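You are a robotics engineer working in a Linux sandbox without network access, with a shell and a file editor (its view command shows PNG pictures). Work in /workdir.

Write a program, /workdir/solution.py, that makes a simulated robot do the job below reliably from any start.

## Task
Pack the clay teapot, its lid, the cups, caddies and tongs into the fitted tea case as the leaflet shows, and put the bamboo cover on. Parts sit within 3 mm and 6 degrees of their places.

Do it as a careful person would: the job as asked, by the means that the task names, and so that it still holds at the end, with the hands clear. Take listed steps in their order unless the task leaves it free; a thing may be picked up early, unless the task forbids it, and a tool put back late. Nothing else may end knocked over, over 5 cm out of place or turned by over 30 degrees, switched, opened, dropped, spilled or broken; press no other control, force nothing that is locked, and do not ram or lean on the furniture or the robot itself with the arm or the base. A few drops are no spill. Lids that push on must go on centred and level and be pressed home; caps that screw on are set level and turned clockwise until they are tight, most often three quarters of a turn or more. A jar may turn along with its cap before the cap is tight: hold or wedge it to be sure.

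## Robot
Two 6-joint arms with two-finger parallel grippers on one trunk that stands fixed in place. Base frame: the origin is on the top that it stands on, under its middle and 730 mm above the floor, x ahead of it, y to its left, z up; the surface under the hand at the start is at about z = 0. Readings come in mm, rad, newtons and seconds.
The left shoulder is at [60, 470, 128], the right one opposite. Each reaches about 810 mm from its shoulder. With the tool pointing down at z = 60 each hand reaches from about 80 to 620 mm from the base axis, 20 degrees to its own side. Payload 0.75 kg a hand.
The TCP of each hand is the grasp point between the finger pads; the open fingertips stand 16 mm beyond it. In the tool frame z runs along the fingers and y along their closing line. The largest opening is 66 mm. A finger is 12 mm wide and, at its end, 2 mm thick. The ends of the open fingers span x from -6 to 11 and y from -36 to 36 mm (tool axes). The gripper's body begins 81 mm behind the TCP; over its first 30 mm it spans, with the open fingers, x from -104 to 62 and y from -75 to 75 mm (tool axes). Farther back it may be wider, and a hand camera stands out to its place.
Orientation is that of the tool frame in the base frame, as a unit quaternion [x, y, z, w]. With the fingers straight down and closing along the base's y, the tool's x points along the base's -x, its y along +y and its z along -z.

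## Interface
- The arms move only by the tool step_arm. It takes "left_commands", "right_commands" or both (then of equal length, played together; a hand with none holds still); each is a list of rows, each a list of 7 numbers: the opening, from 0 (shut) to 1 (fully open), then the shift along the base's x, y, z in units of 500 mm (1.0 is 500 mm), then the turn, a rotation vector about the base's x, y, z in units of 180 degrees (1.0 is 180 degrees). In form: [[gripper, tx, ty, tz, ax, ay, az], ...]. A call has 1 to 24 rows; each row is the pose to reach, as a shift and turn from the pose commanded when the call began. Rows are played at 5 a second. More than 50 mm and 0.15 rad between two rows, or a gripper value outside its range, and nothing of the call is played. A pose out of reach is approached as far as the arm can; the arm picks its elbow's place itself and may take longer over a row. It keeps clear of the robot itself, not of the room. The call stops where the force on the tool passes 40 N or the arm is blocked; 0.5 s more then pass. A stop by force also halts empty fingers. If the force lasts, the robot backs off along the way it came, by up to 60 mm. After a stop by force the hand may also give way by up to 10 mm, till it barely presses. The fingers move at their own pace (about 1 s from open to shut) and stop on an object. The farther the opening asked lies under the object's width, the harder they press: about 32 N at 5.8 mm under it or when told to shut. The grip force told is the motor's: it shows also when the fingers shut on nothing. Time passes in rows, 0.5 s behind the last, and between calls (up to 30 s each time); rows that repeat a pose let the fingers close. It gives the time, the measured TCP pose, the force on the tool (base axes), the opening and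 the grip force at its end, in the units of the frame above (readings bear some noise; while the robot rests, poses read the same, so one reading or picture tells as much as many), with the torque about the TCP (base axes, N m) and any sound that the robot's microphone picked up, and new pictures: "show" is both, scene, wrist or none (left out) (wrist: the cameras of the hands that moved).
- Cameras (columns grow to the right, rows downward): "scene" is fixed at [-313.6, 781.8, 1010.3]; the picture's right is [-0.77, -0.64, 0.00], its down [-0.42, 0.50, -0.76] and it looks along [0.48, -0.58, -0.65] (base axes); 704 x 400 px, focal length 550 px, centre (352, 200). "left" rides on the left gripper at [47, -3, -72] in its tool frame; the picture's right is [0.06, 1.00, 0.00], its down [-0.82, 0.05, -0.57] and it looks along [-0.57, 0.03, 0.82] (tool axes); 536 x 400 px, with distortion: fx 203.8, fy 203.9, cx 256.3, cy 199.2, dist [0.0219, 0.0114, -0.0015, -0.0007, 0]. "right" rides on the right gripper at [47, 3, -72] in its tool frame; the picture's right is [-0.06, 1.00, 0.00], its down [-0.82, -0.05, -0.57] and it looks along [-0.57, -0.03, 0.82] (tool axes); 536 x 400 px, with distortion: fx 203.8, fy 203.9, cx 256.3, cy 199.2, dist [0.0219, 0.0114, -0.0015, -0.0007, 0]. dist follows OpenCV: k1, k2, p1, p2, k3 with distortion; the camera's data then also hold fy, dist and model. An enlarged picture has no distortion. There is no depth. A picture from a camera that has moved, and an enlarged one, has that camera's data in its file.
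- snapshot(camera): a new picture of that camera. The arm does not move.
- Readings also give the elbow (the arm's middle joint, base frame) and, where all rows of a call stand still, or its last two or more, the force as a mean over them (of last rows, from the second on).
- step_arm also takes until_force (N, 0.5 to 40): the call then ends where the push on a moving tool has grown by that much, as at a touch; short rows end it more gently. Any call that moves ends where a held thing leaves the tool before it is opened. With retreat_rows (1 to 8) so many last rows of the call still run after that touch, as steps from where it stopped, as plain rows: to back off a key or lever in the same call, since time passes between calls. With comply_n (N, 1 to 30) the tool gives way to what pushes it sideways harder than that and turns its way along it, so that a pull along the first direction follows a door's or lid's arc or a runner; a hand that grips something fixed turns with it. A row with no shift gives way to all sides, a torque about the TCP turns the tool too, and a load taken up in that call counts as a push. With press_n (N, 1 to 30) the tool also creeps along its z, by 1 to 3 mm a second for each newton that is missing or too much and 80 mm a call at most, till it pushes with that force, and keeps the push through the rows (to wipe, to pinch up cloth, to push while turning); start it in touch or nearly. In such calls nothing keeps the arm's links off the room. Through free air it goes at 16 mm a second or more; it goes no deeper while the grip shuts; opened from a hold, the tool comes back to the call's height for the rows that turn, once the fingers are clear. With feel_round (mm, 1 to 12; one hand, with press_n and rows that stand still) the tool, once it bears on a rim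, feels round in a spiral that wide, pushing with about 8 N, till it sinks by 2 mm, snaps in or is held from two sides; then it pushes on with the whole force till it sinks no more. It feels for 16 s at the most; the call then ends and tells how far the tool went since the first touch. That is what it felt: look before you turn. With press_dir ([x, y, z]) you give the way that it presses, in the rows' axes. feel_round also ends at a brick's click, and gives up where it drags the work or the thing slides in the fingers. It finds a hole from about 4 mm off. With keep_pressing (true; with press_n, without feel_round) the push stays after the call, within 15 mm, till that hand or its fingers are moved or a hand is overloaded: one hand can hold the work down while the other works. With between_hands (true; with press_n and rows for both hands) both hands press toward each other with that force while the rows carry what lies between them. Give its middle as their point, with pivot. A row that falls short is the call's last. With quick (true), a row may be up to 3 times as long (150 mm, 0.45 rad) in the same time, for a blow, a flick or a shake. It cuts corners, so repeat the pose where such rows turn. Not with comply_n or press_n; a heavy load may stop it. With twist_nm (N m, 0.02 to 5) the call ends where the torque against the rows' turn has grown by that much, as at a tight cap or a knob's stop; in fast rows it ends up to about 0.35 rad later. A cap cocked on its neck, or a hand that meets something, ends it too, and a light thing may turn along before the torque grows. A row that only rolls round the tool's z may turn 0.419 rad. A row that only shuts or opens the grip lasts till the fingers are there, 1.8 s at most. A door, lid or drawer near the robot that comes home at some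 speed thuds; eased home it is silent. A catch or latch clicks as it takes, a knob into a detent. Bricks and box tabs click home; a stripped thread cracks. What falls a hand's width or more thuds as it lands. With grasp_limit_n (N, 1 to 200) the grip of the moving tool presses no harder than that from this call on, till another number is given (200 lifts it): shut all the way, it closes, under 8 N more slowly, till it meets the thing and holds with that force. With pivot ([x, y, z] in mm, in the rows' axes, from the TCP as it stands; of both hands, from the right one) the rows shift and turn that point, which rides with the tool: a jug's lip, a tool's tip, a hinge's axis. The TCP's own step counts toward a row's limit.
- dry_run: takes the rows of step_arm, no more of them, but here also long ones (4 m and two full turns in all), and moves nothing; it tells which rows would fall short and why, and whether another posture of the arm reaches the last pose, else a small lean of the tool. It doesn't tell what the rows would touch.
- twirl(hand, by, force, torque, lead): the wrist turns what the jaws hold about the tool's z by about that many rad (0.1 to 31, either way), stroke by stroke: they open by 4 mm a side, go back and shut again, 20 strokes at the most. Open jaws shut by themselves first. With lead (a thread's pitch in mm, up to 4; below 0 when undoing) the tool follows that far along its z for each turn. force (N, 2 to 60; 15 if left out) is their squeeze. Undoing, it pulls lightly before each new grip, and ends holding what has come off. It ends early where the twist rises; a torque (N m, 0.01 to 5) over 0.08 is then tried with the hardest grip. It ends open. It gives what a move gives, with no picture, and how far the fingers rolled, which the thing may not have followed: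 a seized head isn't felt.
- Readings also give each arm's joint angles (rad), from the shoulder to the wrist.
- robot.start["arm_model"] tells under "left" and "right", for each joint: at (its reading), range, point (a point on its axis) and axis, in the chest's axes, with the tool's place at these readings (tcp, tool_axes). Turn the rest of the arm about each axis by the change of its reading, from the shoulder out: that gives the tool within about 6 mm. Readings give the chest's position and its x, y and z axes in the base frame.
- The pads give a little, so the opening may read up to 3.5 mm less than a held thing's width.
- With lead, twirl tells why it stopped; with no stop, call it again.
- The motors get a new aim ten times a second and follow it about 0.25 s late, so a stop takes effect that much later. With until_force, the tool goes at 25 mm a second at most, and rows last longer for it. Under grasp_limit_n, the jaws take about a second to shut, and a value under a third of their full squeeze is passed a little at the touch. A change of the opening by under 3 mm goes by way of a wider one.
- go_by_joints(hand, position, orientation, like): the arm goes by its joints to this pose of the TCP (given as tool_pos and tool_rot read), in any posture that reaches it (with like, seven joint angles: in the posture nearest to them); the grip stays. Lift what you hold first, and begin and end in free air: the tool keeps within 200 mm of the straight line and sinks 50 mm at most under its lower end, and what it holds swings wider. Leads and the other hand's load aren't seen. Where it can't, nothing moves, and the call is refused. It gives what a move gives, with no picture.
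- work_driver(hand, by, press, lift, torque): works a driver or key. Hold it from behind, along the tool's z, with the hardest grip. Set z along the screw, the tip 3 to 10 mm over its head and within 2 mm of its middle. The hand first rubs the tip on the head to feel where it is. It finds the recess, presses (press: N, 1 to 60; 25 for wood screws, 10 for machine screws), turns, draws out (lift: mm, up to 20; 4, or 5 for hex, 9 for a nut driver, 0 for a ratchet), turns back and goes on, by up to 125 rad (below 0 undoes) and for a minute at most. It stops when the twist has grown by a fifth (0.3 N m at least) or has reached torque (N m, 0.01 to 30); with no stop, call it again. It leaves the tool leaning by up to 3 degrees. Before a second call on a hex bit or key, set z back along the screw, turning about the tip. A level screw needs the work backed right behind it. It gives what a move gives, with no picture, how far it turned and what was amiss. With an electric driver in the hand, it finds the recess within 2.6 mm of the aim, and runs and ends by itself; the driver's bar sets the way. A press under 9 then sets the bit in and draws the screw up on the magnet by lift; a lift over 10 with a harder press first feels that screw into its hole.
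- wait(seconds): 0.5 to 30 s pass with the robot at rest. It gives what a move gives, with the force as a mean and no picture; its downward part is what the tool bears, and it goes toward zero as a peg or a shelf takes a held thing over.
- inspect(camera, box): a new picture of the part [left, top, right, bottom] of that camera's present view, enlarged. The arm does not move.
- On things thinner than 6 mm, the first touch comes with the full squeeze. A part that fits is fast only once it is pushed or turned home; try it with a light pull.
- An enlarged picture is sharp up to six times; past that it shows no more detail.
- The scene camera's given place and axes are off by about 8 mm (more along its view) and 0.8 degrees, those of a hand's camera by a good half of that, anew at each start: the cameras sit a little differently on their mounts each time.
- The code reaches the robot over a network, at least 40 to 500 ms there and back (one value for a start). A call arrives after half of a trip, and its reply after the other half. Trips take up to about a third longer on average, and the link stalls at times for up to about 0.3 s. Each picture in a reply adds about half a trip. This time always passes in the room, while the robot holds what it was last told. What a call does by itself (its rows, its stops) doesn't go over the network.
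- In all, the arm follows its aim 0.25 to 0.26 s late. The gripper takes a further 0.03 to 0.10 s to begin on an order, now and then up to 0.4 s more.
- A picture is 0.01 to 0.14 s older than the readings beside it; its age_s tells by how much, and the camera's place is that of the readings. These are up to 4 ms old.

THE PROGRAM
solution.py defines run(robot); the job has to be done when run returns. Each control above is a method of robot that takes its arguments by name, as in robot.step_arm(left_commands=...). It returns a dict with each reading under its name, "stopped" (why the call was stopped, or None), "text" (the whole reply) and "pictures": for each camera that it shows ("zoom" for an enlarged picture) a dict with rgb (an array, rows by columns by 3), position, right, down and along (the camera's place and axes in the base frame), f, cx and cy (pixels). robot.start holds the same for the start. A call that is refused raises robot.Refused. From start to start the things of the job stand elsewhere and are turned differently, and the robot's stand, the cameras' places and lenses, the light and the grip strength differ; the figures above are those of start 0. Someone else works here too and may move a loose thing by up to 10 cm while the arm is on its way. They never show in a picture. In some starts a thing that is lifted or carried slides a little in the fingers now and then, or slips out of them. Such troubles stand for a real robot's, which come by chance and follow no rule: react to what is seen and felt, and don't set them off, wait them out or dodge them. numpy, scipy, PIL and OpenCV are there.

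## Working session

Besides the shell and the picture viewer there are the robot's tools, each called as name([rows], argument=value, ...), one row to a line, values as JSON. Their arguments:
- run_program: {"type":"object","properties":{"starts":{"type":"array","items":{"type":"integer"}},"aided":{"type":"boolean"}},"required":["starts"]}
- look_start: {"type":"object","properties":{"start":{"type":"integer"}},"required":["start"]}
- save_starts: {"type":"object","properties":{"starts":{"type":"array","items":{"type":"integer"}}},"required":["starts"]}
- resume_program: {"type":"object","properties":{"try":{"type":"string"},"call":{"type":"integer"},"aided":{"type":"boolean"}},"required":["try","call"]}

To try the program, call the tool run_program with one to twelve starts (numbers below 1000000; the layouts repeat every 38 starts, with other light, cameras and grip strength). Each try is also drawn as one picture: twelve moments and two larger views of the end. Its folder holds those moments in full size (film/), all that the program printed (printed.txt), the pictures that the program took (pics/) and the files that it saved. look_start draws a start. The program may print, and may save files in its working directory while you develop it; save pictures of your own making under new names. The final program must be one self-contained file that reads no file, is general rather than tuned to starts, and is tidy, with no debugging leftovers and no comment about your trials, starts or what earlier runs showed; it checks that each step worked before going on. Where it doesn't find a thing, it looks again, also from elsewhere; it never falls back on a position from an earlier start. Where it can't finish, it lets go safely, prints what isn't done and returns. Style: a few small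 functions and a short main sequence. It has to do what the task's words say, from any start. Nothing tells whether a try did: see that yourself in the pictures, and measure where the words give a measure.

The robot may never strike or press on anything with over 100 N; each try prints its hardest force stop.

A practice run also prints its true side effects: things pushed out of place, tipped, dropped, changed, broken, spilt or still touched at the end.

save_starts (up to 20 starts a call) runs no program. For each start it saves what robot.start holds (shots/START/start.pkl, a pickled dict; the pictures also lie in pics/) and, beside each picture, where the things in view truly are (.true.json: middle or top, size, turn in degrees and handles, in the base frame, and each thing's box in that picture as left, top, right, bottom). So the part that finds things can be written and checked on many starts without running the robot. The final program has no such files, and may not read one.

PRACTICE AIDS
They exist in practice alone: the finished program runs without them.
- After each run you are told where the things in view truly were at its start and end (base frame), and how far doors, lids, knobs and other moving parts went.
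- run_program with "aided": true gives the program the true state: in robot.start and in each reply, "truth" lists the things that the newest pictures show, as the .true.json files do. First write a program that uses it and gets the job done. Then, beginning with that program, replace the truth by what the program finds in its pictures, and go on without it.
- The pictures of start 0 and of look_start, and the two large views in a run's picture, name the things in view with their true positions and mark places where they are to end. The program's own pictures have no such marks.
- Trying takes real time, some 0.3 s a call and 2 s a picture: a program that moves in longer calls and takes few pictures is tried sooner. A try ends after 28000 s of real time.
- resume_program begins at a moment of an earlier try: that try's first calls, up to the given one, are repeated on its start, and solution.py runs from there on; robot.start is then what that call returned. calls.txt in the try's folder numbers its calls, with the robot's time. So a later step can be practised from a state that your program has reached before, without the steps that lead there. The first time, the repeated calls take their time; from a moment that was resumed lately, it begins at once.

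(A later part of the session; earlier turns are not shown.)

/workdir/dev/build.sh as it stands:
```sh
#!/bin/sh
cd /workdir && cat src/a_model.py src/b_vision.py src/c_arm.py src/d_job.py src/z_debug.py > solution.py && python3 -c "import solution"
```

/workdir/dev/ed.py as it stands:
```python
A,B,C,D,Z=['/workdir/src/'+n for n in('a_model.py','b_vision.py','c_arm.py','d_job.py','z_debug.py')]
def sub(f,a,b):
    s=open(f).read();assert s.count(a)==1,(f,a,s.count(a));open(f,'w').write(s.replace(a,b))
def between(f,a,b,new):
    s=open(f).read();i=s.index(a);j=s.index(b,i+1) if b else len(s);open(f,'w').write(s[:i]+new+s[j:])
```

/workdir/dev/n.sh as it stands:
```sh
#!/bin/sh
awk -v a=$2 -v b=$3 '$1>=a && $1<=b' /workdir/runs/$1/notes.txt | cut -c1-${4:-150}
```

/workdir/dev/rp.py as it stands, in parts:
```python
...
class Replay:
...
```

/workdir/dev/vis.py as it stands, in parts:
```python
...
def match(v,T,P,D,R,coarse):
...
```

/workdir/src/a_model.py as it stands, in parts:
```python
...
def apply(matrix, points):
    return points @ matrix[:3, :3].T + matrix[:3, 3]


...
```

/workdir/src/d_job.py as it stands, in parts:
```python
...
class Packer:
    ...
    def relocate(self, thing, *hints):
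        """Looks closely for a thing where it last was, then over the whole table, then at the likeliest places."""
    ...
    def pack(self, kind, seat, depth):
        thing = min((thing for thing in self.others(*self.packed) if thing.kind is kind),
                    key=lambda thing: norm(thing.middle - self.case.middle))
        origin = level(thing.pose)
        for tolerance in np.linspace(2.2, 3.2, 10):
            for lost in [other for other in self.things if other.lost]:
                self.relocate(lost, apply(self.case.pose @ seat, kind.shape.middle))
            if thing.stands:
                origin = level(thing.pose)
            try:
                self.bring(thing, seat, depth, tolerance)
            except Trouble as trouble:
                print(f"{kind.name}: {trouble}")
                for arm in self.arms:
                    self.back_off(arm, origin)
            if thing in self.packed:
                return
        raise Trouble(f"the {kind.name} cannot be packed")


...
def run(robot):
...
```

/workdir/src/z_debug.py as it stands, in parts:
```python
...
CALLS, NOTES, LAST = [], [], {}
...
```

run_program(starts=[104,107,111,112,113,114,116,117,118,119,120,122], aided=true)

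```text
start 104: the program ran to its end; ended at 679 s after 464 calls; force stops 0; side effects: none; picture: runs/015_start104/film.png
truly, at the start (base frame, mm): fitted tea case middle [143.0, -11.0, 12.0], turned 95.0 degrees; bamboo tongs middle [438.0, -196.0, 9.0], turned -94.0 degrees; clay teapot middle [151.0, 263.0, 30.0], turned 139.0 degrees; clay lid middle [344.0, -76.0, 13.0], turned -103.0 degrees; celadon cup middle [182.0, -373.0, 19.0], turned 106.0 degrees; celadon cup middle [415.0, -317.0, 19.0], turned -173.0 degrees; celadon cup middle [11.0, -188.0, 19.0], turned -3.0 degrees; celadon cup middle [359.0, -208.0, 19.0], turned 29.0 degrees; square caddy middle [365.0, 20.0, 31.0], turned -171.0 degrees; six-sided caddy middle [261.0, -28.0, 31.0], turned 56.0 degrees; bamboo cover middle [388.0, 302.0, 56.0], turned -27.0 degrees; leaflet middle [583.0, -54.0, 133.0], turned -92.0 degrees
truly, at the end (base frame, mm): fitted tea case middle [143.0, -11.0, 12.0], turned 95.0 degrees; bamboo cover middle [143.0, -12.0, 66.0], turned -85.0 degrees
464 calls 1745 s 268 cpu 0 troubles

start 107: the program ran to its end; ended at 246 s after 106 calls; force stops 0; side effects: none; picture: runs/015_start107/film.png
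truly, at the start (base frame, mm): fitted tea case middle [289.0, 116.0, 12.0], turned -96.0 degrees; bamboo tongs middle [424.0, 62.0, 9.0], turned 110.0 degrees; clay teapot middle [218.0, 375.0, 30.0], turned -94.0 degrees; clay lid middle [154.0, 96.0, 13.0], turned 144.0 degrees; celadon cup middle [125.0, 8.0, 19.0], turned -14.0 degrees; celadon cup middle [272.0, -163.0, 19.0], turned 119.0 degrees; celadon cup middle [183.0, -109.0, 19.0], turned -170.0 degrees; celadon cup middle [165.0, -265.0, 19.0], turned 128.0 degrees; square caddy middle [354.0, -307.0, 31.0], turned 28.0 degrees; six-sided caddy middle [462.0, -166.0, 31.0], turned 165.0 degrees; bamboo cover middle [496.0, 408.0, 56.0], turned -99.0 degrees; leaflet middle [646.0, -12.0, 133.0], turned -90.0 degrees
truly, at the end (base frame, mm): fitted tea case middle [289.0, 116.0, 12.0], turned -96.0 degrees; bamboo tongs middle [405.0, -27.0, 9.0], turned 111.0 degrees; clay teapot middle [218.0, 375.0, 30.0], turned -94.0 degrees; clay lid middle [154.0, 96.0, 13.0], turned 144.0 degrees; celadon cup middle [125.0, 8.0, 19.0], turned -14.0 degrees; celadon cup middle [272.0, -163.0, 19.0], turned 119.0 degrees; celadon cup middle [183.0, -109.0, 19.0], turned -170.0 degrees; celadon cup middle [165.0, -265.0, 19.0], turned 128.0 degrees; square caddy middle [354.0, -307.0, 31.0], turned 28.0 degrees; six-sided caddy middle [462.0, -166.0, 31.0], turned 165.0 degrees; bamboo cover middle [496.0, 408.0, 56.0], turned -99.0 degrees; leaflet middle [646.0, -12.0, 133.0], turned -90.0 degrees
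tongs: no tongs in the expected place
w: view.shows(thing.points, known).mean() ** 3
                              ^^^^^^^^^^^^
  File "solution.py", line 232, in points
    return apply(self.pose, self.kind.shape.points[::4])
  File "solution.py", line 43, in apply
    return points @ matrix[:3, :3].T + matrix[:3, 3]
                    ~~~~~~^^^^^^^^
IndexError: too many indices for array: array is 1-dimensional, but 2 were indexed

106 calls 1051 s 163 cpu 1 troubles

start 111: the program ran to its end; ended at 448 s after 267 calls; force stops 0; side effects: none; picture: runs/015_start111/film.png
truly, at the start (base frame, mm): fitted tea case middle [265.0, 0.0, 12.0], turned -90.0 degrees; bamboo tongs middle [404.0, 14.0, 9.0], turned 144.0 degrees; clay teapot middle [246.0, 237.0, 30.0], turned -166.0 degrees; clay lid middle [125.0, 84.0, 13.0], turned -178.0 degrees; celadon cup middle [286.0, -222.0, 19.0], turned 160.0 degrees; celadon cup middle [106.0, -43.0, 19.0], turned -80.0 degrees; celadon cup middle [329.0, -335.0, 19.0], turned 106.0 degrees; celadon cup middle [67.0, -292.0, 19.0], turned 96.0 degrees; square caddy middle [400.0, -139.0, 31.0], turned -25.0 degrees; six-sided caddy middle [426.0, -212.0, 31.0], turned -11.0 degrees; bamboo cover middle [458.0, 306.0, 56.0], turned -103.0 degrees; leaflet middle [577.0, -188.0, 133.0], turned -91.0 degrees
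truly, at the end (base frame, mm): fitted tea case middle [265.0, 0.0, 12.0], turned -90.0 degrees; bamboo tongs middle [228.0, 23.0, 29.0], turned -90.0 degrees; clay teapot middle [282.0, 61.0, 40.0], turned -90.0 degrees; clay lid middle [283.0, 60.0, 76.0], turned -177.0 degrees; celadon cup middle [282.0, -25.0, 41.0], turned 169.0 degrees; celadon cup middle [282.0, -26.0, 29.0], turned -94.0 degrees; celadon cup middle [286.0, -409.0, 19.0], turned 102.0 degrees; celadon cup middle [67.0, -292.0, 19.0], turned 96.0 degrees; square caddy middle [400.0, -139.0, 31.0], turned -25.0 degrees; six-sided caddy middle [426.0, -212.0, 31.0], turned -11.0 degrees; bamboo cover middle [458.0, 306.0, 56.0], turned -103.0 degrees; leaflet middle [577.0, -188.0, 133.0], turned -91.0 degrees
cup: no cup in the expected place
w: view.shows(thing.points, known).mean() ** 3
                              ^^^^^^^^^^^^
  File "solution.py", line 232, in points
    return apply(self.pose, self.kind.shape.points[::4])
  File "solution.py", line 43, in apply
    return points @ matrix[:3, :3].T + matrix[:3, 3]
                    ~~~~~~^^^^^^^^
IndexError: too many indices for array: array is 1-dimensional, but 2 were indexed

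267 calls 1405 s 196 cpu 1 troubles

start 112: the program ran to its end; ended at 439 s after 297 calls; force stops 0; side effects: none; picture: runs/015_start112/film.png
truly, at the start (base frame, mm): fitted tea case middle [300.0, -64.0, 12.0], turned -89.0 degrees; bamboo tongs middle [451.0, -2.0, 9.0], turned -47.0 degrees; clay teapot middle [107.0, 236.0, 30.0], turned -141.0 degrees; clay lid middle [124.0, 75.0, 13.0], turned -104.0 degrees; celadon cup middle [61.0, -92.0, 19.0], turned 160.0 degrees; celadon cup middle [239.0, -259.0, 19.0], turned -143.0 degrees; celadon cup middle [449.0, -175.0, 19.0], turned -37.0 degrees; celadon cup middle [450.0, -386.0, 19.0], turned 106.0 degrees; square caddy middle [175.0, -105.0, 31.0], turned 85.0 degrees; six-sided caddy middle [393.0, -299.0, 31.0], turned -12.0 degrees; bamboo cover middle [464.0, 243.0, 56.0], turned -170.0 degrees; leaflet middle [633.0, -86.0, 133.0], turned -90.0 degrees
truly, at the end (base frame, mm): fitted tea case middle [300.0, -64.0, 12.0], turned -89.0 degrees; bamboo tongs middle [262.0, -40.0, 25.0], turned -89.0 degrees; clay teapot middle [315.0, -2.0, 40.0], turned -87.0 degrees; clay lid middle [316.0, -4.0, 76.0], turned -107.0 degrees; celadon cup middle [317.0, -89.0, 53.0], turned 133.0 degrees; celadon cup middle [317.0, -89.0, 41.0], turned -132.0 degrees; celadon cup middle [317.0, -89.0, 29.0], turned -41.0 degrees; celadon cup middle [476.0, -332.0, 19.0], turned 103.0 degrees; square caddy middle [175.0, -105.0, 31.0], turned 85.0 degrees; six-sided caddy middle [393.0, -299.0, 31.0], turned -12.0 degrees; bamboo cover middle [464.0, 243.0, 56.0], turned -170.0 degrees; leaflet middle [633.0, -86.0, 133.0], turned -90.0 degrees
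cup: no cup in the expected place
w: view.shows(thing.points, known).mean() ** 3
                              ^^^^^^^^^^^^
  File "solution.py", line 232, in points
    return apply(self.pose, self.kind.shape.points[::4])
  File "solution.py", line 43, in apply
    return points @ matrix[:3, :3].T + matrix[:3, 3]
                    ~~~~~~^^^^^^^^
IndexError: too many indices for array: array is 1-dimensional, but 2 were indexed

297 calls 1399 s 197 cpu 1 troubles

start 113: the program ran to its end; ended at 515 s after 323 calls; force stops 0; side effects: none; picture: runs/015_start113/film.png
truly, at the start (base frame, mm): fitted tea case middle [306.0, -98.0, 12.0], turned -94.0 degrees; bamboo tongs middle [494.0, -144.0, 9.0], turned -75.0 degrees; clay teapot middle [153.0, 156.0, 30.0], turned -97.0 degrees; clay lid middle [454.0, -15.0, 13.0], turned -155.0 degrees; celadon cup middle [159.0, -354.0, 19.0], turned -5.0 degrees; celadon cup middle [292.0, -307.0, 19.0], turned 115.0 degrees; celadon cup middle [179.0, -109.0, 19.0], turned -56.0 degrees; celadon cup middle [488.0, -318.0, 19.0], turned -94.0 degrees; square caddy middle [116.0, -218.0, 31.0], turned -179.0 degrees; six-sided caddy middle [420.0, -91.0, 31.0], turned -14.0 degrees; bamboo cover middle [396.0, 227.0, 56.0], turned 167.0 degrees; leaflet middle [640.0, -202.0, 133.0], turned -89.0 degrees
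truly, at the end (base frame, mm): fitted tea case middle [306.0, -98.0, 12.0], turned -94.0 degrees; bamboo tongs middle [270.0, -70.0, 25.0], turned -94.0 degrees; clay teapot middle [328.0, -38.0, 40.0], turned -94.0 degrees; clay lid middle [328.0, -39.0, 76.0], turned -148.0 degrees; celadon cup middle [189.0, -293.0, 19.0], turned -6.0 degrees; celadon cup middle [321.0, -124.0, 41.0], turned 109.0 degrees; celadon cup middle [320.0, -125.0, 29.0], turned -55.0 degrees; celadon cup middle [321.0, -124.0, 53.0], turned -89.0 degrees; square caddy middle [116.0, -218.0, 31.0], turned -179.0 degrees; six-sided caddy middle [420.0, -91.0, 31.0], turned -14.0 degrees; bamboo cover middle [396.0, 227.0, 56.0], turned 167.0 degrees
cup: no cup in the expected place
w: view.shows(thing.points, known).mean() ** 3
                              ^^^^^^^^^^^^
  File "solution.py", line 232, in points
    return apply(self.pose, self.kind.shape.points[::4])
  File "solution.py", line 43, in apply
    return points @ matrix[:3, :3].T + matrix[:3, 3]
                    ~~~~~~^^^^^^^^
IndexError: too many indices for array: array is 1-dimensional, but 2 were indexed

323 calls 1519 s 222 cpu 1 troubles

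start 114: the program ran to its end; ended at 692 s after 430 calls; force stops 0; side effects: none; picture: runs/015_start114/film.png
truly, at the start (base frame, mm): fitted tea case middle [324.0, 24.0, 12.0], turned -91.0 degrees; bamboo tongs middle [123.0, -189.0, 9.0], turned -99.0 degrees; clay teapot middle [132.0, -3.0, 30.0], turned -67.0 degrees; clay lid middle [344.0, 242.0, 13.0], turned -128.0 degrees; celadon cup middle [459.0, -107.0, 19.0], turned 0.0 degrees; celadon cup middle [400.0, -399.0, 19.0], turned 33.0 degrees; celadon cup middle [212.0, -365.0, 19.0], turned 44.0 degrees; celadon cup middle [376.0, -181.0, 19.0], turned 173.0 degrees; square caddy middle [266.0, -284.0, 31.0], turned 160.0 degrees; six-sided caddy middle [359.0, -281.0, 31.0], turned 176.0 degrees; bamboo cover middle [574.0, 288.0, 56.0], turned -80.0 degrees; leaflet middle [643.0, -100.0, 133.0], turned -93.0 degrees
truly, at the end (base frame, mm): fitted tea case middle [327.0, 25.0, 12.0], turned -92.0 degrees; bamboo cover middle [327.0, 24.0, 66.0], turned -92.0 degrees
430 calls 1753 s 220 cpu 0 troubles

start 116: the program ran to its end; ended at 591 s after 424 calls; force stops 0; side effects: none; picture: runs/015_start116/film.png
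truly, at the start (base frame, mm): fitted tea case middle [319.0, 55.0, 12.0], turned -89.0 degrees; bamboo tongs middle [450.0, 115.0, 9.0], turned -112.0 degrees; clay teapot middle [223.0, 345.0, 30.0], turned 131.0 degrees; clay lid middle [365.0, 256.0, 13.0], turned -101.0 degrees; celadon cup middle [251.0, -127.0, 19.0], turned 87.0 degrees; celadon cup middle [191.0, -284.0, 19.0], turned 63.0 degrees; celadon cup middle [167.0, 162.0, 19.0], turned 54.0 degrees; celadon cup middle [351.0, -344.0, 19.0], turned 165.0 degrees; square caddy middle [199.0, -47.0, 31.0], turned -169.0 degrees; six-sided caddy middle [381.0, -124.0, 31.0], turned 148.0 degrees; bamboo cover middle [498.0, 386.0, 56.0], turned 84.0 degrees; leaflet middle [645.0, -96.0, 133.0], turned -88.0 degrees
truly, at the end (base frame, mm): fitted tea case middle [319.0, 55.0, 12.0], turned -89.0 degrees; bamboo cover middle [320.0, 55.0, 66.0], turned 91.0 degrees
424 calls 1621 s 211 cpu 0 troubles

start 117: the program ran to its end; ended at 227 s after 105 calls; force stops 0; side effects: none; picture: runs/015_start117/film.png
truly, at the start (base frame, mm): fitted tea case middle [292.0, -47.0, 12.0], turned -83.0 degrees; bamboo tongs middle [438.0, -77.0, 9.0], turned -71.0 degrees; clay teapot middle [160.0, 238.0, 30.0], turned 4.0 degrees; clay lid middle [285.0, 180.0, 13.0], turned 109.0 degrees; celadon cup middle [61.0, -281.0, 19.0], turned 108.0 degrees; celadon cup middle [124.0, -105.0, 19.0], turned 167.0 degrees; celadon cup middle [257.0, -252.0, 19.0], turned 140.0 degrees; celadon cup middle [367.0, -400.0, 19.0], turned 134.0 degrees; square caddy middle [464.0, -182.0, 31.0], turned -92.0 degrees; six-sided caddy middle [282.0, -413.0, 31.0], turned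 -100.0 degrees; bamboo cover middle [537.0, 222.0, 56.0], turned -95.0 degrees; leaflet middle [636.0, -151.0, 133.0], turned -86.0 degrees
truly, at the end (base frame, mm): fitted tea case middle [292.0, -47.0, 12.0], turned -83.0 degrees; bamboo tongs middle [442.0, -2.0, 9.0], turned -72.0 degrees; clay teapot middle [160.0, 238.0, 30.0], turned 4.0 degrees; clay lid middle [285.0, 180.0, 13.0], turned 109.0 degrees; celadon cup middle [61.0, -281.0, 19.0], turned 108.0 degrees; celadon cup middle [124.0, -105.0, 19.0], turned 167.0 degrees; celadon cup middle [257.0, -252.0, 19.0], turned 140.0 degrees; celadon cup middle [367.0, -400.0, 19.0], turned 134.0 degrees; square caddy middle [464.0, -182.0, 31.0], turned -92.0 degrees; six-sided caddy middle [282.0, -413.0, 31.0], turned -100.0 degrees; bamboo cover middle [537.0, 222.0, 56.0], turned -95.0 degrees; leaflet middle [636.0, -151.0, 133.0], turned -86.0 degrees
tongs: no tongs in the expected place
w: view.shows(thing.points, known).mean() ** 3
                              ^^^^^^^^^^^^
  File "solution.py", line 232, in points
    return apply(self.pose, self.kind.shape.points[::4])
  File "solution.py", line 43, in apply
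    return points @ matrix[:3, :3].T + matrix[:3, 3]
                    ~~~~~~^^^^^^^^
IndexError: too many indices for array: array is 1-dimensional, but 2 were indexed

105 calls 1034 s 162 cpu 1 troubles

start 118: the program ran to its end; ended at 286 s after 189 calls; force stops 0; side effects: none; picture: runs/015_start118/film.png
truly, at the start (base frame, mm): fitted tea case middle [353.0, -35.0, 12.0], turned -96.0 degrees; bamboo tongs middle [500.0, -296.0, 9.0], turned 85.0 degrees; clay teapot middle [177.0, 223.0, 30.0], turned 50.0 degrees; clay lid middle [361.0, 211.0, 13.0], turned 44.0 degrees; celadon cup middle [158.0, -67.0, 19.0], turned 88.0 degrees; celadon cup middle [391.0, -301.0, 19.0], turned -49.0 degrees; celadon cup middle [160.0, -154.0, 19.0], turned 26.0 degrees; celadon cup middle [88.0, -317.0, 19.0], turned 163.0 degrees; square caddy middle [33.0, -204.0, 31.0], turned -98.0 degrees; six-sided caddy middle [488.0, -138.0, 31.0], turned -119.0 degrees; bamboo cover middle [581.0, 283.0, 56.0], turned 48.0 degrees; leaflet middle [644.0, -162.0, 133.0], turned -90.0 degrees
truly, at the end (base frame, mm): fitted tea case middle [353.0, -35.0, 12.0], turned -96.0 degrees; bamboo tongs middle [319.0, -7.0, 25.0], turned -96.0 degrees; clay teapot middle [375.0, 23.0, 40.0], turned -96.0 degrees; clay lid middle [268.0, 175.0, 13.0], turned 48.0 degrees; celadon cup middle [158.0, -67.0, 19.0], turned 88.0 degrees; celadon cup middle [391.0, -301.0, 19.0], turned -49.0 degrees; celadon cup middle [160.0, -154.0, 19.0], turned 26.0 degrees; celadon cup middle [88.0, -317.0, 19.0], turned 163.0 degrees; square caddy middle [33.0, -204.0, 31.0], turned -98.0 degrees; six-sided caddy middle [488.0, -138.0, 31.0], turned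 -119.0 degrees; bamboo cover middle [581.0, 283.0, 56.0], turned 48.0 degrees
lid: no lid in the expected place
w: view.shows(thing.points, known).mean() ** 3
                              ^^^^^^^^^^^^
  File "solution.py", line 232, in points
    return apply(self.pose, self.kind.shape.points[::4])
  File "solution.py", line 43, in apply
    return points @ matrix[:3, :3].T + matrix[:3, 3]
                    ~~~~~~^^^^^^^^
IndexError: too many indices for array: array is 1-dimensional, but 2 were indexed

189 calls 1137 s 172 cpu 1 troubles

start 119: the program ran to its end; ended at 193 s after 108 calls; force stops 0; side effects: none; picture: runs/015_start119/film.png
truly, at the start (base frame, mm): fitted tea case middle [315.0, 100.0, 12.0], turned -90.0 degrees; bamboo tongs middle [168.0, 62.0, 9.0], turned -108.0 degrees; clay teapot middle [213.0, 361.0, 30.0], turned 7.0 degrees; clay lid middle [176.0, 253.0, 13.0], turned -164.0 degrees; celadon cup middle [156.0, -56.0, 19.0], turned -66.0 degrees; celadon cup middle [248.0, -251.0, 19.0], turned -64.0 degrees; celadon cup middle [399.0, -286.0, 19.0], turned 119.0 degrees; celadon cup middle [265.0, -136.0, 19.0], turned 166.0 degrees; square caddy middle [449.0, 77.0, 31.0], turned 116.0 degrees; six-sided caddy middle [461.0, -2.0, 31.0], turned -41.0 degrees; bamboo cover middle [525.0, 394.0, 56.0], turned -30.0 degrees; leaflet middle [625.0, -38.0, 133.0], turned -90.0 degrees
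truly, at the end (base frame, mm): fitted tea case middle [315.0, 100.0, 12.0], turned -90.0 degrees; bamboo tongs middle [146.0, 151.0, 9.0], turned -106.0 degrees; clay teapot middle [213.0, 361.0, 30.0], turned 7.0 degrees; clay lid middle [176.0, 253.0, 13.0], turned -164.0 degrees; celadon cup middle [156.0, -56.0, 19.0], turned -66.0 degrees; celadon cup middle [248.0, -251.0, 19.0], turned -64.0 degrees; celadon cup middle [399.0, -286.0, 19.0], turned 119.0 degrees; celadon cup middle [265.0, -136.0, 19.0], turned 166.0 degrees; square caddy middle [449.0, 77.0, 31.0], turned 116.0 degrees; six-sided caddy middle [461.0, -2.0, 31.0], turned -41.0 degrees; bamboo cover middle [525.0, 394.0, 56.0], turned -30.0 degrees
tongs: no tongs in the expected place
w: view.shows(thing.points, known).mean() ** 3
                              ^^^^^^^^^^^^
  File "solution.py", line 232, in points
    return apply(self.pose, self.kind.shape.points[::4])
  File "solution.py", line 43, in apply
    return points @ matrix[:3, :3].T + matrix[:3, 3]
                    ~~~~~~^^^^^^^^
IndexError: too many indices for array: array is 1-dimensional, but 2 were indexed

108 calls 1033 s 171 cpu 1 troubles

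start 120: the program ran to its end; ended at 819 s after 454 calls; force stops 0; side effects: none; picture: runs/015_start120/film.png
truly, at the start (base frame, mm): fitted tea case middle [265.0, -100.0, 12.0], turned -90.0 degrees; bamboo tongs middle [394.0, -35.0, 9.0], turned 65.0 degrees; clay teapot middle [156.0, 186.0, 30.0], turned 141.0 degrees; clay lid middle [326.0, 172.0, 13.0], turned 5.0 degrees; celadon cup middle [99.0, -190.0, 19.0], turned 81.0 degrees; celadon cup middle [243.0, -452.0, 19.0], turned -116.0 degrees; celadon cup middle [95.0, -86.0, 19.0], turned -14.0 degrees; celadon cup middle [-9.0, -232.0, 19.0], turned 169.0 degrees; square caddy middle [400.0, -162.0, 31.0], turned -85.0 degrees; six-sided caddy middle [307.0, -337.0, 31.0], turned -36.0 degrees; bamboo cover middle [460.0, 200.0, 56.0], turned -81.0 degrees; leaflet middle [560.0, -261.0, 133.0], turned -92.0 degrees
truly, at the end (base frame, mm): fitted tea case middle [265.0, -100.0, 12.0], turned -90.0 degrees; bamboo cover middle [264.0, -101.0, 66.0], turned -90.0 degrees; leaflet middle [560.0, -261.0, 133.0], turned -92.0 degrees
454 calls 1858 s 274 cpu 0 troubles

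start 122: the program ran to its end; ended at 384 s after 267 calls; force stops 0; side effects: none; picture: runs/015_start122/film.png
truly, at the start (base frame, mm): fitted tea case middle [339.0, -59.0, 12.0], turned -85.0 degrees; bamboo tongs middle [462.0, -73.0, 9.0], turned -86.0 degrees; clay teapot middle [240.0, 274.0, 30.0], turned 28.0 degrees; clay lid middle [175.0, 99.0, 13.0], turned 165.0 degrees; celadon cup middle [193.0, -77.0, 19.0], turned 24.0 degrees; celadon cup middle [421.0, -276.0, 19.0], turned 96.0 degrees; celadon cup middle [153.0, -298.0, 19.0], turned -146.0 degrees; celadon cup middle [206.0, -432.0, 19.0], turned 84.0 degrees; square caddy middle [72.0, -284.0, 31.0], turned 106.0 degrees; six-sided caddy middle [357.0, -398.0, 31.0], turned 169.0 degrees; bamboo cover middle [522.0, 194.0, 56.0], turned 7.0 degrees; leaflet middle [646.0, -139.0, 133.0], turned -90.0 degrees
truly, at the end (base frame, mm): fitted tea case middle [339.0, -59.0, 12.0], turned -85.0 degrees; bamboo tongs middle [300.0, -38.0, 25.0], turned -85.0 degrees; clay teapot middle [351.0, 3.0, 40.0], turned -84.0 degrees; clay lid middle [351.0, 2.0, 76.0], turned 163.0 degrees; celadon cup middle [358.0, -83.0, 29.0], turned 28.0 degrees; celadon cup middle [358.0, -83.0, 41.0], turned 95.0 degrees; celadon cup middle [172.0, -232.0, 19.0], turned -150.0 degrees; celadon cup middle [206.0, -432.0, 19.0], turned 84.0 degrees; square caddy middle [72.0, -284.0, 31.0], turned 106.0 degrees; six-sided caddy middle [357.0, -398.0, 31.0], turned 169.0 degrees; bamboo cover middle [522.0, 194.0, 56.0], turned 7.0 degrees
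cup: no cup in the expected place
w: view.shows(thing.points, known).mean() ** 3
                              ^^^^^^^^^^^^
  File "solution.py", line 232, in points
    return apply(self.pose, self.kind.shape.points[::4])
  File "solution.py", line 43, in apply
    return points @ matrix[:3, :3].T + matrix[:3, 3]
                    ~~~~~~^^^^^^^^
IndexError: too many indices for array: array is 1-dimensional, but 2 were indexed

267 calls 1353 s 197 cpu 1 troubles
```

```bash
cd /workdir/dev; export OMP_NUM_THREADS=1; python3 - <<'EOF'
from ed import *
sub(D,"self.relocate(lost, apply(self.case.pose @ seat, kind.shape.middle))","self.relocate(lost, self.case.pose @ seat)")
EOF
./build.sh; ./n.sh 015_start111 96 122 150; cat > replay.py <<'EOF'
from rp import *
import os
d=os.path.abspath('../runs/'+sys.argv[1]);r=Replay(d);os.makedirs('/tmp/rp'+sys.argv[1],exist_ok=True);os.chdir('/tmp/rp'+sys.argv[1]);S.print=lambda *a:0;S.run(r)
print(sys.argv[1],r.i,len(r.C),*[n[:130] if 'CRASH' not in n else n[-60:] for n in NOTES if 'glide' not in n][-3:],sep='\n  ')
EOF
python3 replay.py 015_start107 & python3 replay.py 015_start118; wait
```

```text
96  see tongs 0.73 (0.1 0.1 -0.4 | 0.2 0.1 -0.1)
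97   glide take 25.26 (-0.4 0.1 0.9 | 0.2 0.1 -0.2) [-8.5, 11.5, 1.3]
98   shut 16.00
99   glide take 64.69 (2.2 0.2 7.2 | -0.1 0.6 0.1) [-0.5, 0.4, -7.1]
103  see tongs 0.85 (0.3 -0.3 -0.3 | -0.2 0.1 -0.2) miss (1.3 -0.4 51.3 | -0.1 0.0 0.1) TRUE(3.0 -1.0 52.0 tilt 0)
103  see case 0.93 (-1.1 0.0 -0.0 | 0.1 -0.2 0.1)
104   glide insert 88.12 (0.4 0.1 3.4 | 0.2 -0.4 0.1) [6.2, -19.7, 0.7]
105  see tongs 0.83 (0.1 -0.0 0.2 | 0.1 -0.0 -0.0) miss (-0.2 0.0 41.8 | 0.3 0.3 -0.2) TRUE(1.0 0.0 43.0 tilt 1)
105  see case 0.92 (-0.0 -0.3 -0.5 | -0.0 -0.1 -0.1)
106   glide insert 68.15 (0.7 -0.6 0.3 | 0.1 -0.0 -0.0) [0.8, -2.3, 4.0]
107  see tongs 0.77 (-0.1 -0.0 0.1 | -0.0 -0.1 0.0) miss (0.6 0.6 25.3 | 0.1 -0.1 0.0) TRUE(1.0 0.0 26.0 tilt 0)
107  see case 0.90 (0.5 0.3 -0.6 | -0.0 -0.3 0.1)
108   glide insert 58.81 (-0.6 -0.1 0.6 | 0.2 0.0 -0.0) [-0.2, -2.9, 4.8]
109  see tongs 0.75 (0.0 0.0 -0.0 | 0.0 -0.1 -0.0) miss (-0.6 0.2 15.9 | 0.2 -0.1 -0.0) TRUE(-0.0 0.0 17.0 tilt 0)
109  see case 0.89 (-0.2 -0.1 -0.6 | -0.0 -0.2 -0.1)
110   glide insert 54.33 (1.2 -0.2 -0.6 | -0.2 0.2 -0.0) [-4.0, 12.9, 0.9]
111   glide lower 50.33 (0.3 -0.7 0.2 | -0.0 0.4 -0.1) [1.6, -2.2, 5.9]
112   glide lower 47.66 (-0.1 -0.6 -1.6 | -0.0 0.2 -0.1) [-3.4, 10.2, 1.6]
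113   glide lower 45.00 (0.4 -0.6 -1.5 | 0.3 0.0 -0.0) [4.5, -8.9, 9.9]
114   glide lower 42.33 (0.1 -0.5 -2.2 | 0.2 0.3 -0.1) [3.4, -8.2, 10.6]
115  see tongs 0.85 (1.0 -0.2 0.7 | -0.4 -2.7 0.1) miss (1.6 0.4 2.8 | -0.1 -3.0 0.2) TRUE(2.0 0.0 4.0 tilt 4)
115  see case 0.91 (-0.0 -0.1 -0.8 | -0.1 -0.2 0.0)
117   glide release 105.74 (0.5 1.7 2.4 | -0.4 -0.3 0.0) [-6.2, 18.7, -3.2]
119  see case 0.91 (-0.2 -0.0 -1.1 | -0.2 -0.3 -0.0)
119 CHECK tongs 0.74 (0.6 0.1 1.1 | -1.3 -1.6 0.2) miss (0.6 0.1 1.1 | -1.3 -1.6 0.2) TRUE(2.0 0.0 4.0 tilt 4)
120 PLAN teapot left lean -10.00 [-0.8   0.04  2.15 -0.17  1.05  2.2 ] [-1.03  0.37  1.63 -0.11  0.99  0.59]
015_start107
  106
  106
  94 TROUBLE no tongs in the expected place ['pack', 'bring', 'take', 'see']
  106 FOUND tongs 0.67 [401. -27.   8.] tilt 0 TRUE [405. -27.   9.] 0
  ame)
          ~~~^^^^^
IndexError: list index out of range

015_start118
  189
  189
  177 TROUBLE no lid in the expected place ['pack', 'bring', 'take', 'see']
  189 FOUND lid 0.82 [265. 171.  13.] tilt 0 TRUE [268. 175.  13.] 0
  ame)
          ~~~^^^^^
IndexError: list index out of range
```

```bash
cd /workdir/dev; cat > t41.py <<'EOF'
import sys,re,glob,collections,numpy as np
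np.set_printoptions(precision=1,suppress=True,linewidth=200)
S=collections.defaultdict(list)
pat=re.compile(r'(\d+) +(see|CHECK) (.*?) ([\d.]+) \(.*miss \((.*)\) TRUE\((\S+) (\S+) (\S+) tilt (\S+)\)')
for d in sorted(sum([glob.glob('/workdir/runs/%s_*'%a) for a in sys.argv[1:]],[])):
    h=[]
    for l in open(d+'/notes.txt'):
        m=pat.match(l)
        if not m:continue
        h.append(np.r_[np.array(m[5].replace('|','').split(),float),np.array(m.groups()[5:],float)])
        if m[2]=='CHECK':S[m[3]].append((d[-12:],m[1],h[-3],h[-2],h[-1]))
for k,v in S.items():
    good=[x for x in v if abs(x[4][8])<1.6 and x[4][9]%180<3]
    print(k,len(v),len(good))
    for j,n in((3,'pre'),(4,'chk')):
        a=np.array([x[j] for x in good]);r={'tongs':65,'cover':132,'teapot':29,'lid':24,'cup':27}.get(k,20)
        t=np.hypot(a[:,3]*(.15 if k=='tongs' else .47 if k=='cover' else 1),a[:,4]);top=a[:,2]+r*np.radians(t)
        print('  ',n,'z',np.percentile(a[:,2],[0,50,95,100]),'tilt',np.percentile(t,[50,95,100]),'top',np.percentile(top,[50,95,100]),'meas',a[:,:2].mean(0),'true',a[:,6:8].mean(0),'sd',a[:,:2].std(0))
    for x in v:
        if not any(x is g for g in good):print('   BAD',x[0],x[1],x[3][:6],x[4])
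EOF
python3 t41.py 013 014 015
```

```text
tongs 26 24
   pre z [0.1 1.  3.4 3.6] tilt [0.3 0.7 0.9] top [1.2 3.6 4.5] meas [-0.2  0. ] true [0.  0.1] sd [0.7 0.6]
   chk z [-1.4 -0.   1.   1.2] tilt [0.2 1.2 1.6] top [0.2 2.1 2.2] meas [-0.   0.1] true [0.1 0.3] sd [0.6 0.7]
   BAD 014_start109 119 [ 1.   0.1  3.5  0.3 -2.8 -1. ] [  2.7  -1.3 -12.4  -2.8  -7.5  -0.6   0.6  -0.4   4.    9. ]
   BAD 015_start111 119 [ 1.6  0.4  2.8 -0.1 -3.   0.2] [ 0.6  0.1  1.1 -1.3 -1.6  0.2  2.   0.   4.   4. ]
teapot 26 26
   pre z [-0.6  0.1  1.1  1.7] tilt [0.4 0.8 1.7] top [0.5 1.4 2. ] meas [-0.1  0.1] true [-0.9  0.1] sd [0.6 0.6]
   chk z [-0.7  0.2  1.5  2.2] tilt [0.6 1.2 1.7] top [0.5 1.9 3. ] meas [-0.4  0.2] true [-1.  0.] sd [0.8 0.5]
lid 25 24
   pre z [-0.8  0.9  2.1  2.8] tilt [0.4 3.6 3.7] top [1.  3.5 3.6] meas [ 0.2 -0.2] true [0.1 0. ] sd [0.8 0.8]
   chk z [-2.5 -1.   1.7  2.5] tilt [1.  1.6 1.7] top [-0.5  2.2  3. ] meas [ 0.7 -0.4] true [0.2 0.2] sd [1.1 1.4]
   BAD 014_start102 269 [-0.9  0.3 -0.3 -0.3 -0.1 -0.4] [  4.7   7.4 -20.2   5.2  -5.2   0.2  -1.8   0.1 -53.    0. ]
cup 98 95
   pre z [-1.8  0.   1.3  2.6] tilt [0.3 0.9 1.4] top [0.1 1.4 3. ] meas [0.1 0.1] true [-0.1 -0.1] sd [0.6 0.6]
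   chk z [-2.  -0.6  0.1  1.3] tilt [0.5 1.8 2.5] top [-0.4  0.5  2.4] meas [-0.   0.4] true [-0.2 -0. ] sd [0.7 0.8]
   BAD 014_start109 565 [ 0.9 -0.8  0.7 -0.2 -0.1 -0.1] [  0.2   0.3 -12.7  -0.6  -0.2   0.2  -0.3   0.8 -12.    0. ]
   BAD 014_start109 611 [-0.2  3.2  1.2  2.8 -0.3 -1.1] [  0.2   1.1 -11.9   0.5  -0.6   1.9  -0.1   1.6 -12.    0. ]
   BAD 014_start109 887 [ 0.5 -0.4  0.2  0.7 -0.5  0.1] [  1.5   1.2 -12.8  -0.2  -0.5   0.1   0.8   1.1 -12.    0. ]
square caddy 21 21
   pre z [-0.6  0.1  1.1  1.7] tilt [0.2 0.6 1. ] top [0.2 1.1 1.8] meas [0.2 0.1] true [-0.4  0. ] sd [0.4 0.4]
   chk z [-1.4 -0.6 -0.3 -0.3] tilt [0.2 0.4 0.8] top [-0.6 -0.3 -0.2] meas [-0.2  0.1] true [-0.5  0.3] sd [0.3 0.4]
six-sided caddy 22 22
   pre z [-0.4  0.6  1.6  2.5] tilt [0.6 1.4 1.7] top [0.9 1.8 3. ] meas [-0.3 -0.1] true [-0.1  0. ] sd [0.8 0.7]
   chk z [-1.3  0.2  0.8  1. ] tilt [0.6 0.9 0.9] top [0.4 1.1 1.3] meas [-0.5 -0.2] true [-0.1 -0.3] sd [0.6 0.6]
cover 21 21
   pre z [-0.5  0.4  1.9  2.6] tilt [0.3 0.6 0.8] top [1.  3.  4.4] meas [ 0.2 -0.1] true [-0.3 -0.2] sd [0.7 0.6]
   chk z [-1.4 -0.1  0.7  0.9] tilt [0.1 0.3 0.4] top [0.1 0.9 1.2] meas [-0.3 -0.1] true [-0.3 -0.2] sd [0.9 0.5]
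```

```bash
cd /workdir && wc -l src/*.py && cat src/d_job.py
```

```text
  289 src/a_model.py
  239 src/b_vision.py
  301 src/c_arm.py
  304 src/d_job.py
  179 src/z_debug.py
 1312 total


# ---------------------------------------------------------------- the job

# Where the left hand looks over the table (x, y, turn, tilt), and how it looks at the case (lean, roll, swing).
SURVEY = (340, 420, -50, 0), (340, 150, 25, 0), (270, 150, 25, 15), (270, 150, -50, 15), (60, 150, -50, 15), (130, 350, 0, 15)
AROUND = (30, 0, 0), (10, 75, 0), (25, 150, 40), (10, 30, 0), (30, -40, -40), (10, -100, 0), (25, -155, 0)
GLANCES = (20, 0, -45), (20, 0, 45), (0, -90, 0)
NUDGES = 3 * np.array([(0, 0), (0, 1), (0, -1), (1, 0), (-1, 0)])


class Packer:
    def __init__(self, robot):
        self.arms = Arm(robot, "left"), Arm(robot, "right")
        self.case, self.things, self.packed = None, [STAND], {}

    def others(self, *but):
        return [thing for thing in self.things if thing not in but]

    def partner(self, arm):
        return self.arms[arm is self.arms[0]]

    def travel(self, arm, goal):
        """Moves an arm through free air, with the other one out of its way."""
        if goal is not arm.home:
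            self.park(self.partner(arm))
        arm.follow(route(arm, goal, [*self.others(arm.load), Thing(GRIPPER, self.partner(arm).tool)]))

    def park(self, arm):
        if apart(arm.tool, arm.home)[0] > 80:
            self.travel(arm, arm.home)

    def look_from(self, arm, stops):
        """A list with the view from the first of these poses that the arm gets to."""
        for stop in stops:
            if arm.strain(stop) < 0.2 and clearance(apply(stop, hand_points(66)), self.things) > 20:
                with suppress(Trouble):
                    self.travel(arm, stop)
                    return [arm.look()]
        return []

    def survey(self, height=280):
        views = []
        for arm, (x, y, turn, tilt) in product(self.arms, SURVEY):
            stop = pose(x, y * arm.sign, height, rz=turn * arm.sign * DEG) @ pose(ry=pi + tilt * DEG)
            views += self.look_from(arm, [stop])
        return views

    def circle(self, arm, target, distance, angles):
        for lean, roll, swing in angles:
            inward = unit((arm.shoulder - target) * [1, 1, 0])
            yield from self.look_from(arm, [viewpoint(arm, target + short * inward, distance, lean + more, roll, swing)
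                                            for short, more in product((0, 80, 160), (0, 10, 20))])

    def find(self, views, *kinds):
        earlier, self.things = self.things, [STAND, self.case]
        for kind in kinds:
            thing = search(views, kind, self.things, [other.pose for other in earlier if other.kind is kind])
            if thing.support < kind.sure and kind is LEAFLET:
                raise Trouble("the leaflet, which the arms must avoid, cannot be found")
            self.things.append(thing)
            if thing.support < kind.sure:
                self.relocate(thing)

    def relocate(self, thing, *hints):
        """Looks closely for a thing where it last was, then over the whole table, then at the likeliest places."""
        known, near, views = self.others(thing, *(self.packed if thing is self.case else ())), [thing], []
        kind, hints = thing.kind, (thing.pose, *hints)
        for enough in kind.sure - np.linspace(0, 0.12, 4):
            arm = min(self.arms, key=lambda arm: norm(arm.shoulder - near[-1].middle))
            close = list(self.circle(arm, near[-1].middle * [1, 1, 0], 180 + kind.shape.size[2], GLANCES))
            found = search(close, kind, known, hints, kind in LYING)
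            if found.support < enough:
                views = (views or self.survey()) + close
                found = search(views, kind, known + near[1:], hints, kind in LYING)
            if found.support >= enough:
                thing.lost, thing.tried = False, ()
                tell_top(close, found)
                return self.move(thing, found.pose)
            near.append(found)
        raise Trouble(f"the {kind.name} cannot be found")

    def move(self, thing, where):
        thing.pose = where
        for part, place in self.packed.items():
            part.pose = self.case.pose @ place

    def explore(self, height):
        """Calibrates the arms on the case and finds all things."""
        for arm in self.arms:
            arm.anchor()
        views = self.survey(height)
        for arm in {view.arm for view in views}:
            arm.tint = colour_cast([view for view in views if view.arm is arm])
        sightings = [sighting for view in views for sighting in sight_case(view)]
        self.case = Thing(CASE, calibrate(self.arms, sightings)[0])
        self.find(views, LEAFLET, COVER)
        for arm in self.arms[::-1]:
            for view in self.circle(arm, self.case.middle, 160, AROUND):
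                views.append(view)
                sightings += sight_case(view)
                self.case.pose = calibrate(self.arms, sightings)[0]
        agreeing = calibrate(self.arms, sightings)[1] < 12
        self.case.pose, misses = calibrate(self.arms, list(compress(sightings, agreeing)))
        if sum(misses < 8) < 12:
            raise Trouble("the views of the case do not agree")
        self.find(views, LEAFLET, COVER, TEAPOT, LID, CUP, CUP, CUP, CUP, HEXAGON, SQUARE, TONGS)

    def prepare(self):
        for height in (280, 310, 260):
            try:
                return self.explore(height)
            except Trouble as trouble:
                print(f"Looking again: {trouble}.")
        raise Trouble("not all things can be found")

    def see(self, view, thing, slack, expected=None):
        """Updates a thing's pose from a view."""
        guess = thing if expected is None else Thing(thing.kind, expected)
        seen = measure(view, guess, slack, [other for other in self.others(thing) if not holds(other, guess.pose)])
        if seen.support < 0.22:
            thing.lost = True
            raise Trouble(f"no {thing.kind.name} in the expected place")
        thing.support = seen.support
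        self.move(thing, seen.pose)

    def see_case(self, view):
        if view.shows(self.case.points, self.others(self.case)).mean() > 0.1:
            self.see(view, self.case, NEARBY, level(self.case.pose))

    def take(self, arm, thing, grasp):
        """Brings the fingers round a thing by sight, shuts them and lifts it."""
        grip = thing.grip
        thing.tried += (thing.pose @ grasp,)
        self.travel(arm, thing.pose @ grasp @ pose(z=-STANDOFF))
        for distance, opening in ((40, 66), (10, grip.width + 24), (0, grip.width + 24)):
            view = arm.look()
            self.see(view, thing, ON_TABLE if thing.stands else LOOSE)
            if tell_top([view], thing):
                raise Trouble("it lies the other way round")
            arm.grip, goal = min(opening / 66, 1), thing.pose @ grasp @ pose(z=-distance)
            arm.glide(goal, 4 + distance)
            if apart(arm.tool, goal)[0] > 8 + distance / 2:
                raise Trouble("the fingers are blocked")
        arm.set_fingers(0, grasp_limit_n=grip.force)
        squared = PADS @ pose(rx=np.arctan(grasp[2, 1] / grasp[2, 2])) @ inv(PADS)
        arm.load, arm.width, arm.hold = thing, grip.width, squared @ inv(arm.tool) @ thing.pose
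        arm.glide(pose(z=LIFT) @ arm.tool, 15)

    def see_load(self, arm):
        view = arm.look()
        self.see(view, arm.load, IN_HAND)
        arm.hold = inv(arm.tool) @ arm.load.pose
        self.see_case(view)

    def insert(self, arm, seat, depth):
        """Brings the load down over its seat by sight, and lets go once it is seen to be in."""
        rise = GRIPS[arm.load.kind].rise
        self.travel(arm, pose(z=rise) @ self.case.pose @ seat @ inv(arm.hold))
        for nudge in NUDGES * (arm.load.kind is COVER):
            aim = pose(*nudge) @ seat
            for height in depth + np.geomspace(rise - depth - 5, 4, 4):
                self.see_load(arm)
                arm.glide(pose(z=height) @ self.case.pose @ aim @ inv(arm.hold), 12)
            lower(arm, self.case.pose @ aim, depth)
            self.see_load(arm)
            if sits(arm.load, self.case.pose @ seat, 6, depth / 2):
                return release(arm)
            arm.glide(pose(z=25) @ arm.tool)
        raise Trouble("it does not go in")

    def check(self, arm, thing, seat, play):
        """Makes sure that a thing sits in its place; if one view leaves a doubt, from three more sides."""
        view = arm.look()
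        self.see_case(view)
        self.see(view, thing, IN_HAND, self.case.pose @ seat)
        if thing.support < 0.55:
            views = list(self.circle(arm, thing.middle, 170, GLANCES))
            thing.lost = confirm(views, thing, IN_HAND, self.others(thing)).support < 0.35
        thing.lost |= not sits(thing, self.case.pose @ seat, 4.5, 3.3)
        if thing.lost or thing.kind is CUP and not sits(thing, self.case.pose @ seat, play, 3.3):
            raise Trouble("it does not sit right")
        self.packed[thing] = inv(self.case.pose) @ thing.pose

    def set_down(self, arm, place):
        """Puts the load on a place or, if there is no way there, on what is right below it."""
        with suppress(Trouble):
            self.travel(arm, pose(z=30) @ place @ inv(arm.hold))
            self.see_load(arm)
        if arm.load:
            arm.load.lost |= place[2, 2] < 0.9
            lower(arm, arm.load.grounded().pose, arm.load.bottom)
            release(arm)

    def back_off(self, arm, place):
        """Sets down what the hand still holds, and brings it into free air."""
        with suppress(Trouble):
            if arm.load:
                self.set_down(arm, place)
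        with suppress(Trouble):
            if arm.tool[2, 3] < 150 or arm.grip < 1:
                arm.load = None
                arm.set_fingers(66)
                arm.glide(arm.drawn_in(pose(z=50) @ arm.tool), learn=False)
                arm.anchor()

    def stage(self, thing, target):
        """Stands a thing on a spot from which a hand can bring it to the target, or at least turns it partway up."""
        others = self.others(thing)
        for arm, grasp, place in islice(stopovers(self.arms, thing, others), 150):
            if not place.stands or plan(self.arms, place, target, others):
                self.take(arm, thing, grasp)
                return self.set_down(arm, place.pose)
        thing.lost = True
        raise Trouble("no hand can reach it")

    def bring(self, thing, seat, depth, tolerance):
        target = self.case.pose @ seat
        way = plan(self.arms, thing, target, self.others(thing))
        if not way:
            return self.stage(thing, target)
        arm, grasp, turn = way
        below = [place for place in self.packed.values() if norm((place - seat)[:2, 3]) < 8]
        aim = pose(*(below[-1] - seat)[:2, 3] / 2) @ seat if below else seat
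        if thing.kind is COVER:
            for view in self.look_from(arm, [pose(z=15) @ target @ turn @ grasp]):
                self.see_case(view)
        self.take(arm, thing, grasp)
        self.insert(arm, aim @ turn, depth)
        self.check(arm, thing, seat @ turn, tolerance)

    def pack(self, kind, seat, depth):
        thing = min((thing for thing in self.others(*self.packed) if thing.kind is kind),
                    key=lambda thing: norm(thing.middle - self.case.middle))
        origin = level(thing.pose)
        for tolerance in np.linspace(2.2, 3.2, 10):
            for lost in [other for other in self.things if other.lost]:
                self.relocate(lost, self.case.pose @ seat)
            if thing.stands:
                origin = level(thing.pose)
            try:
                self.bring(thing, seat, depth, tolerance)
            except Trouble as trouble:
                print(f"{kind.name}: {trouble}")
                for arm in self.arms:
                    self.back_off(arm, origin)
            if thing in self.packed:
                return
        raise Trouble(f"the {kind.name} cannot be packed")


def colour_cast(views):
    """How far a camera's colours are off, told by the table cloth."""
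    chroma = np.vstack([view.chroma[(view.tones[..., 0] > 35) & (view.chroma[..., 0] < -0.08)] for view in views])
    return np.float32(np.median(chroma, axis=0) - np.mean(CLOTH[:2], axis=0))


def sight_case(view):
    """A list with the view and the case's pose in its camera's frame, if the case shows well."""
    cases = [recognise(view, CASE, spot, UNCALIBRATED) for spot in spots([view], CASE, CASE.shape.middle[2])[:1]]
    return [(view, inv(view.camera) @ case.pose) for case in cases if case.support > 0.6 and view.shows(case.points).mean() > 0.4]


def tell_top(views, thing):
    """Turns a caddy's pose end for end where its print asks for that, and tells whether it did."""
    wrong = thing.kind in PRINTS and sum(uprightness(view, thing) for view in views) < -0.12
    if wrong:
        thing.pose = thing.pose @ pose(*2 * thing.kind.shape.middle, rx=pi)
    return wrong


def sits(thing, target, play, height):
    """Whether a thing is straight in its place, within this play to the sides and upward."""
    off, axis = inv(target) @ thing.pose, thing.kind.shape.middle * [[1, 1, 1], [1, 1, 2]]
    shifts, turn = apply(off, axis) - axis, coords(off)[3:5 if thing.kind.symmetry > 6 else 6]
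    return norm(shifts[:, :2], axis=1).min() < play and -5 < shifts[0, 2] < height and norm(turn) < 5.5 * DEG


def lower(arm, target, start):
    """Lowers the load in short steps until it is at the target or stuck."""
    for height in np.linspace(start, 0, int(abs(start)) // 3 + 2):
        arm.glide(pose(z=height) @ target @ inv(arm.hold))
        if (arm.load.pose - target)[2, 3] > height + 6:
            break


def release(arm):
    opening, arm.load = arm.opening + 14, None
    arm.set_fingers(opening)
    arm.glide(arm.tool @ pose(z=-STANDOFF), 15)
    arm.set_fingers(66)


def run(robot):
    packer = Packer(robot)
    try:
        packer.prepare()
        for kind, seat, depth in PACKING:
            packer.pack(kind, seat, depth)
    except (Trouble, robot.Refused) as trouble:
        print(f"Stopped, as {trouble}. Not in place:", ", ".join(kind.name for kind, *_ in PACKING[len(packer.packed):]))
    for arm in packer.arms:
        with suppress(Trouble, robot.Refused):
            packer.park(arm)
```

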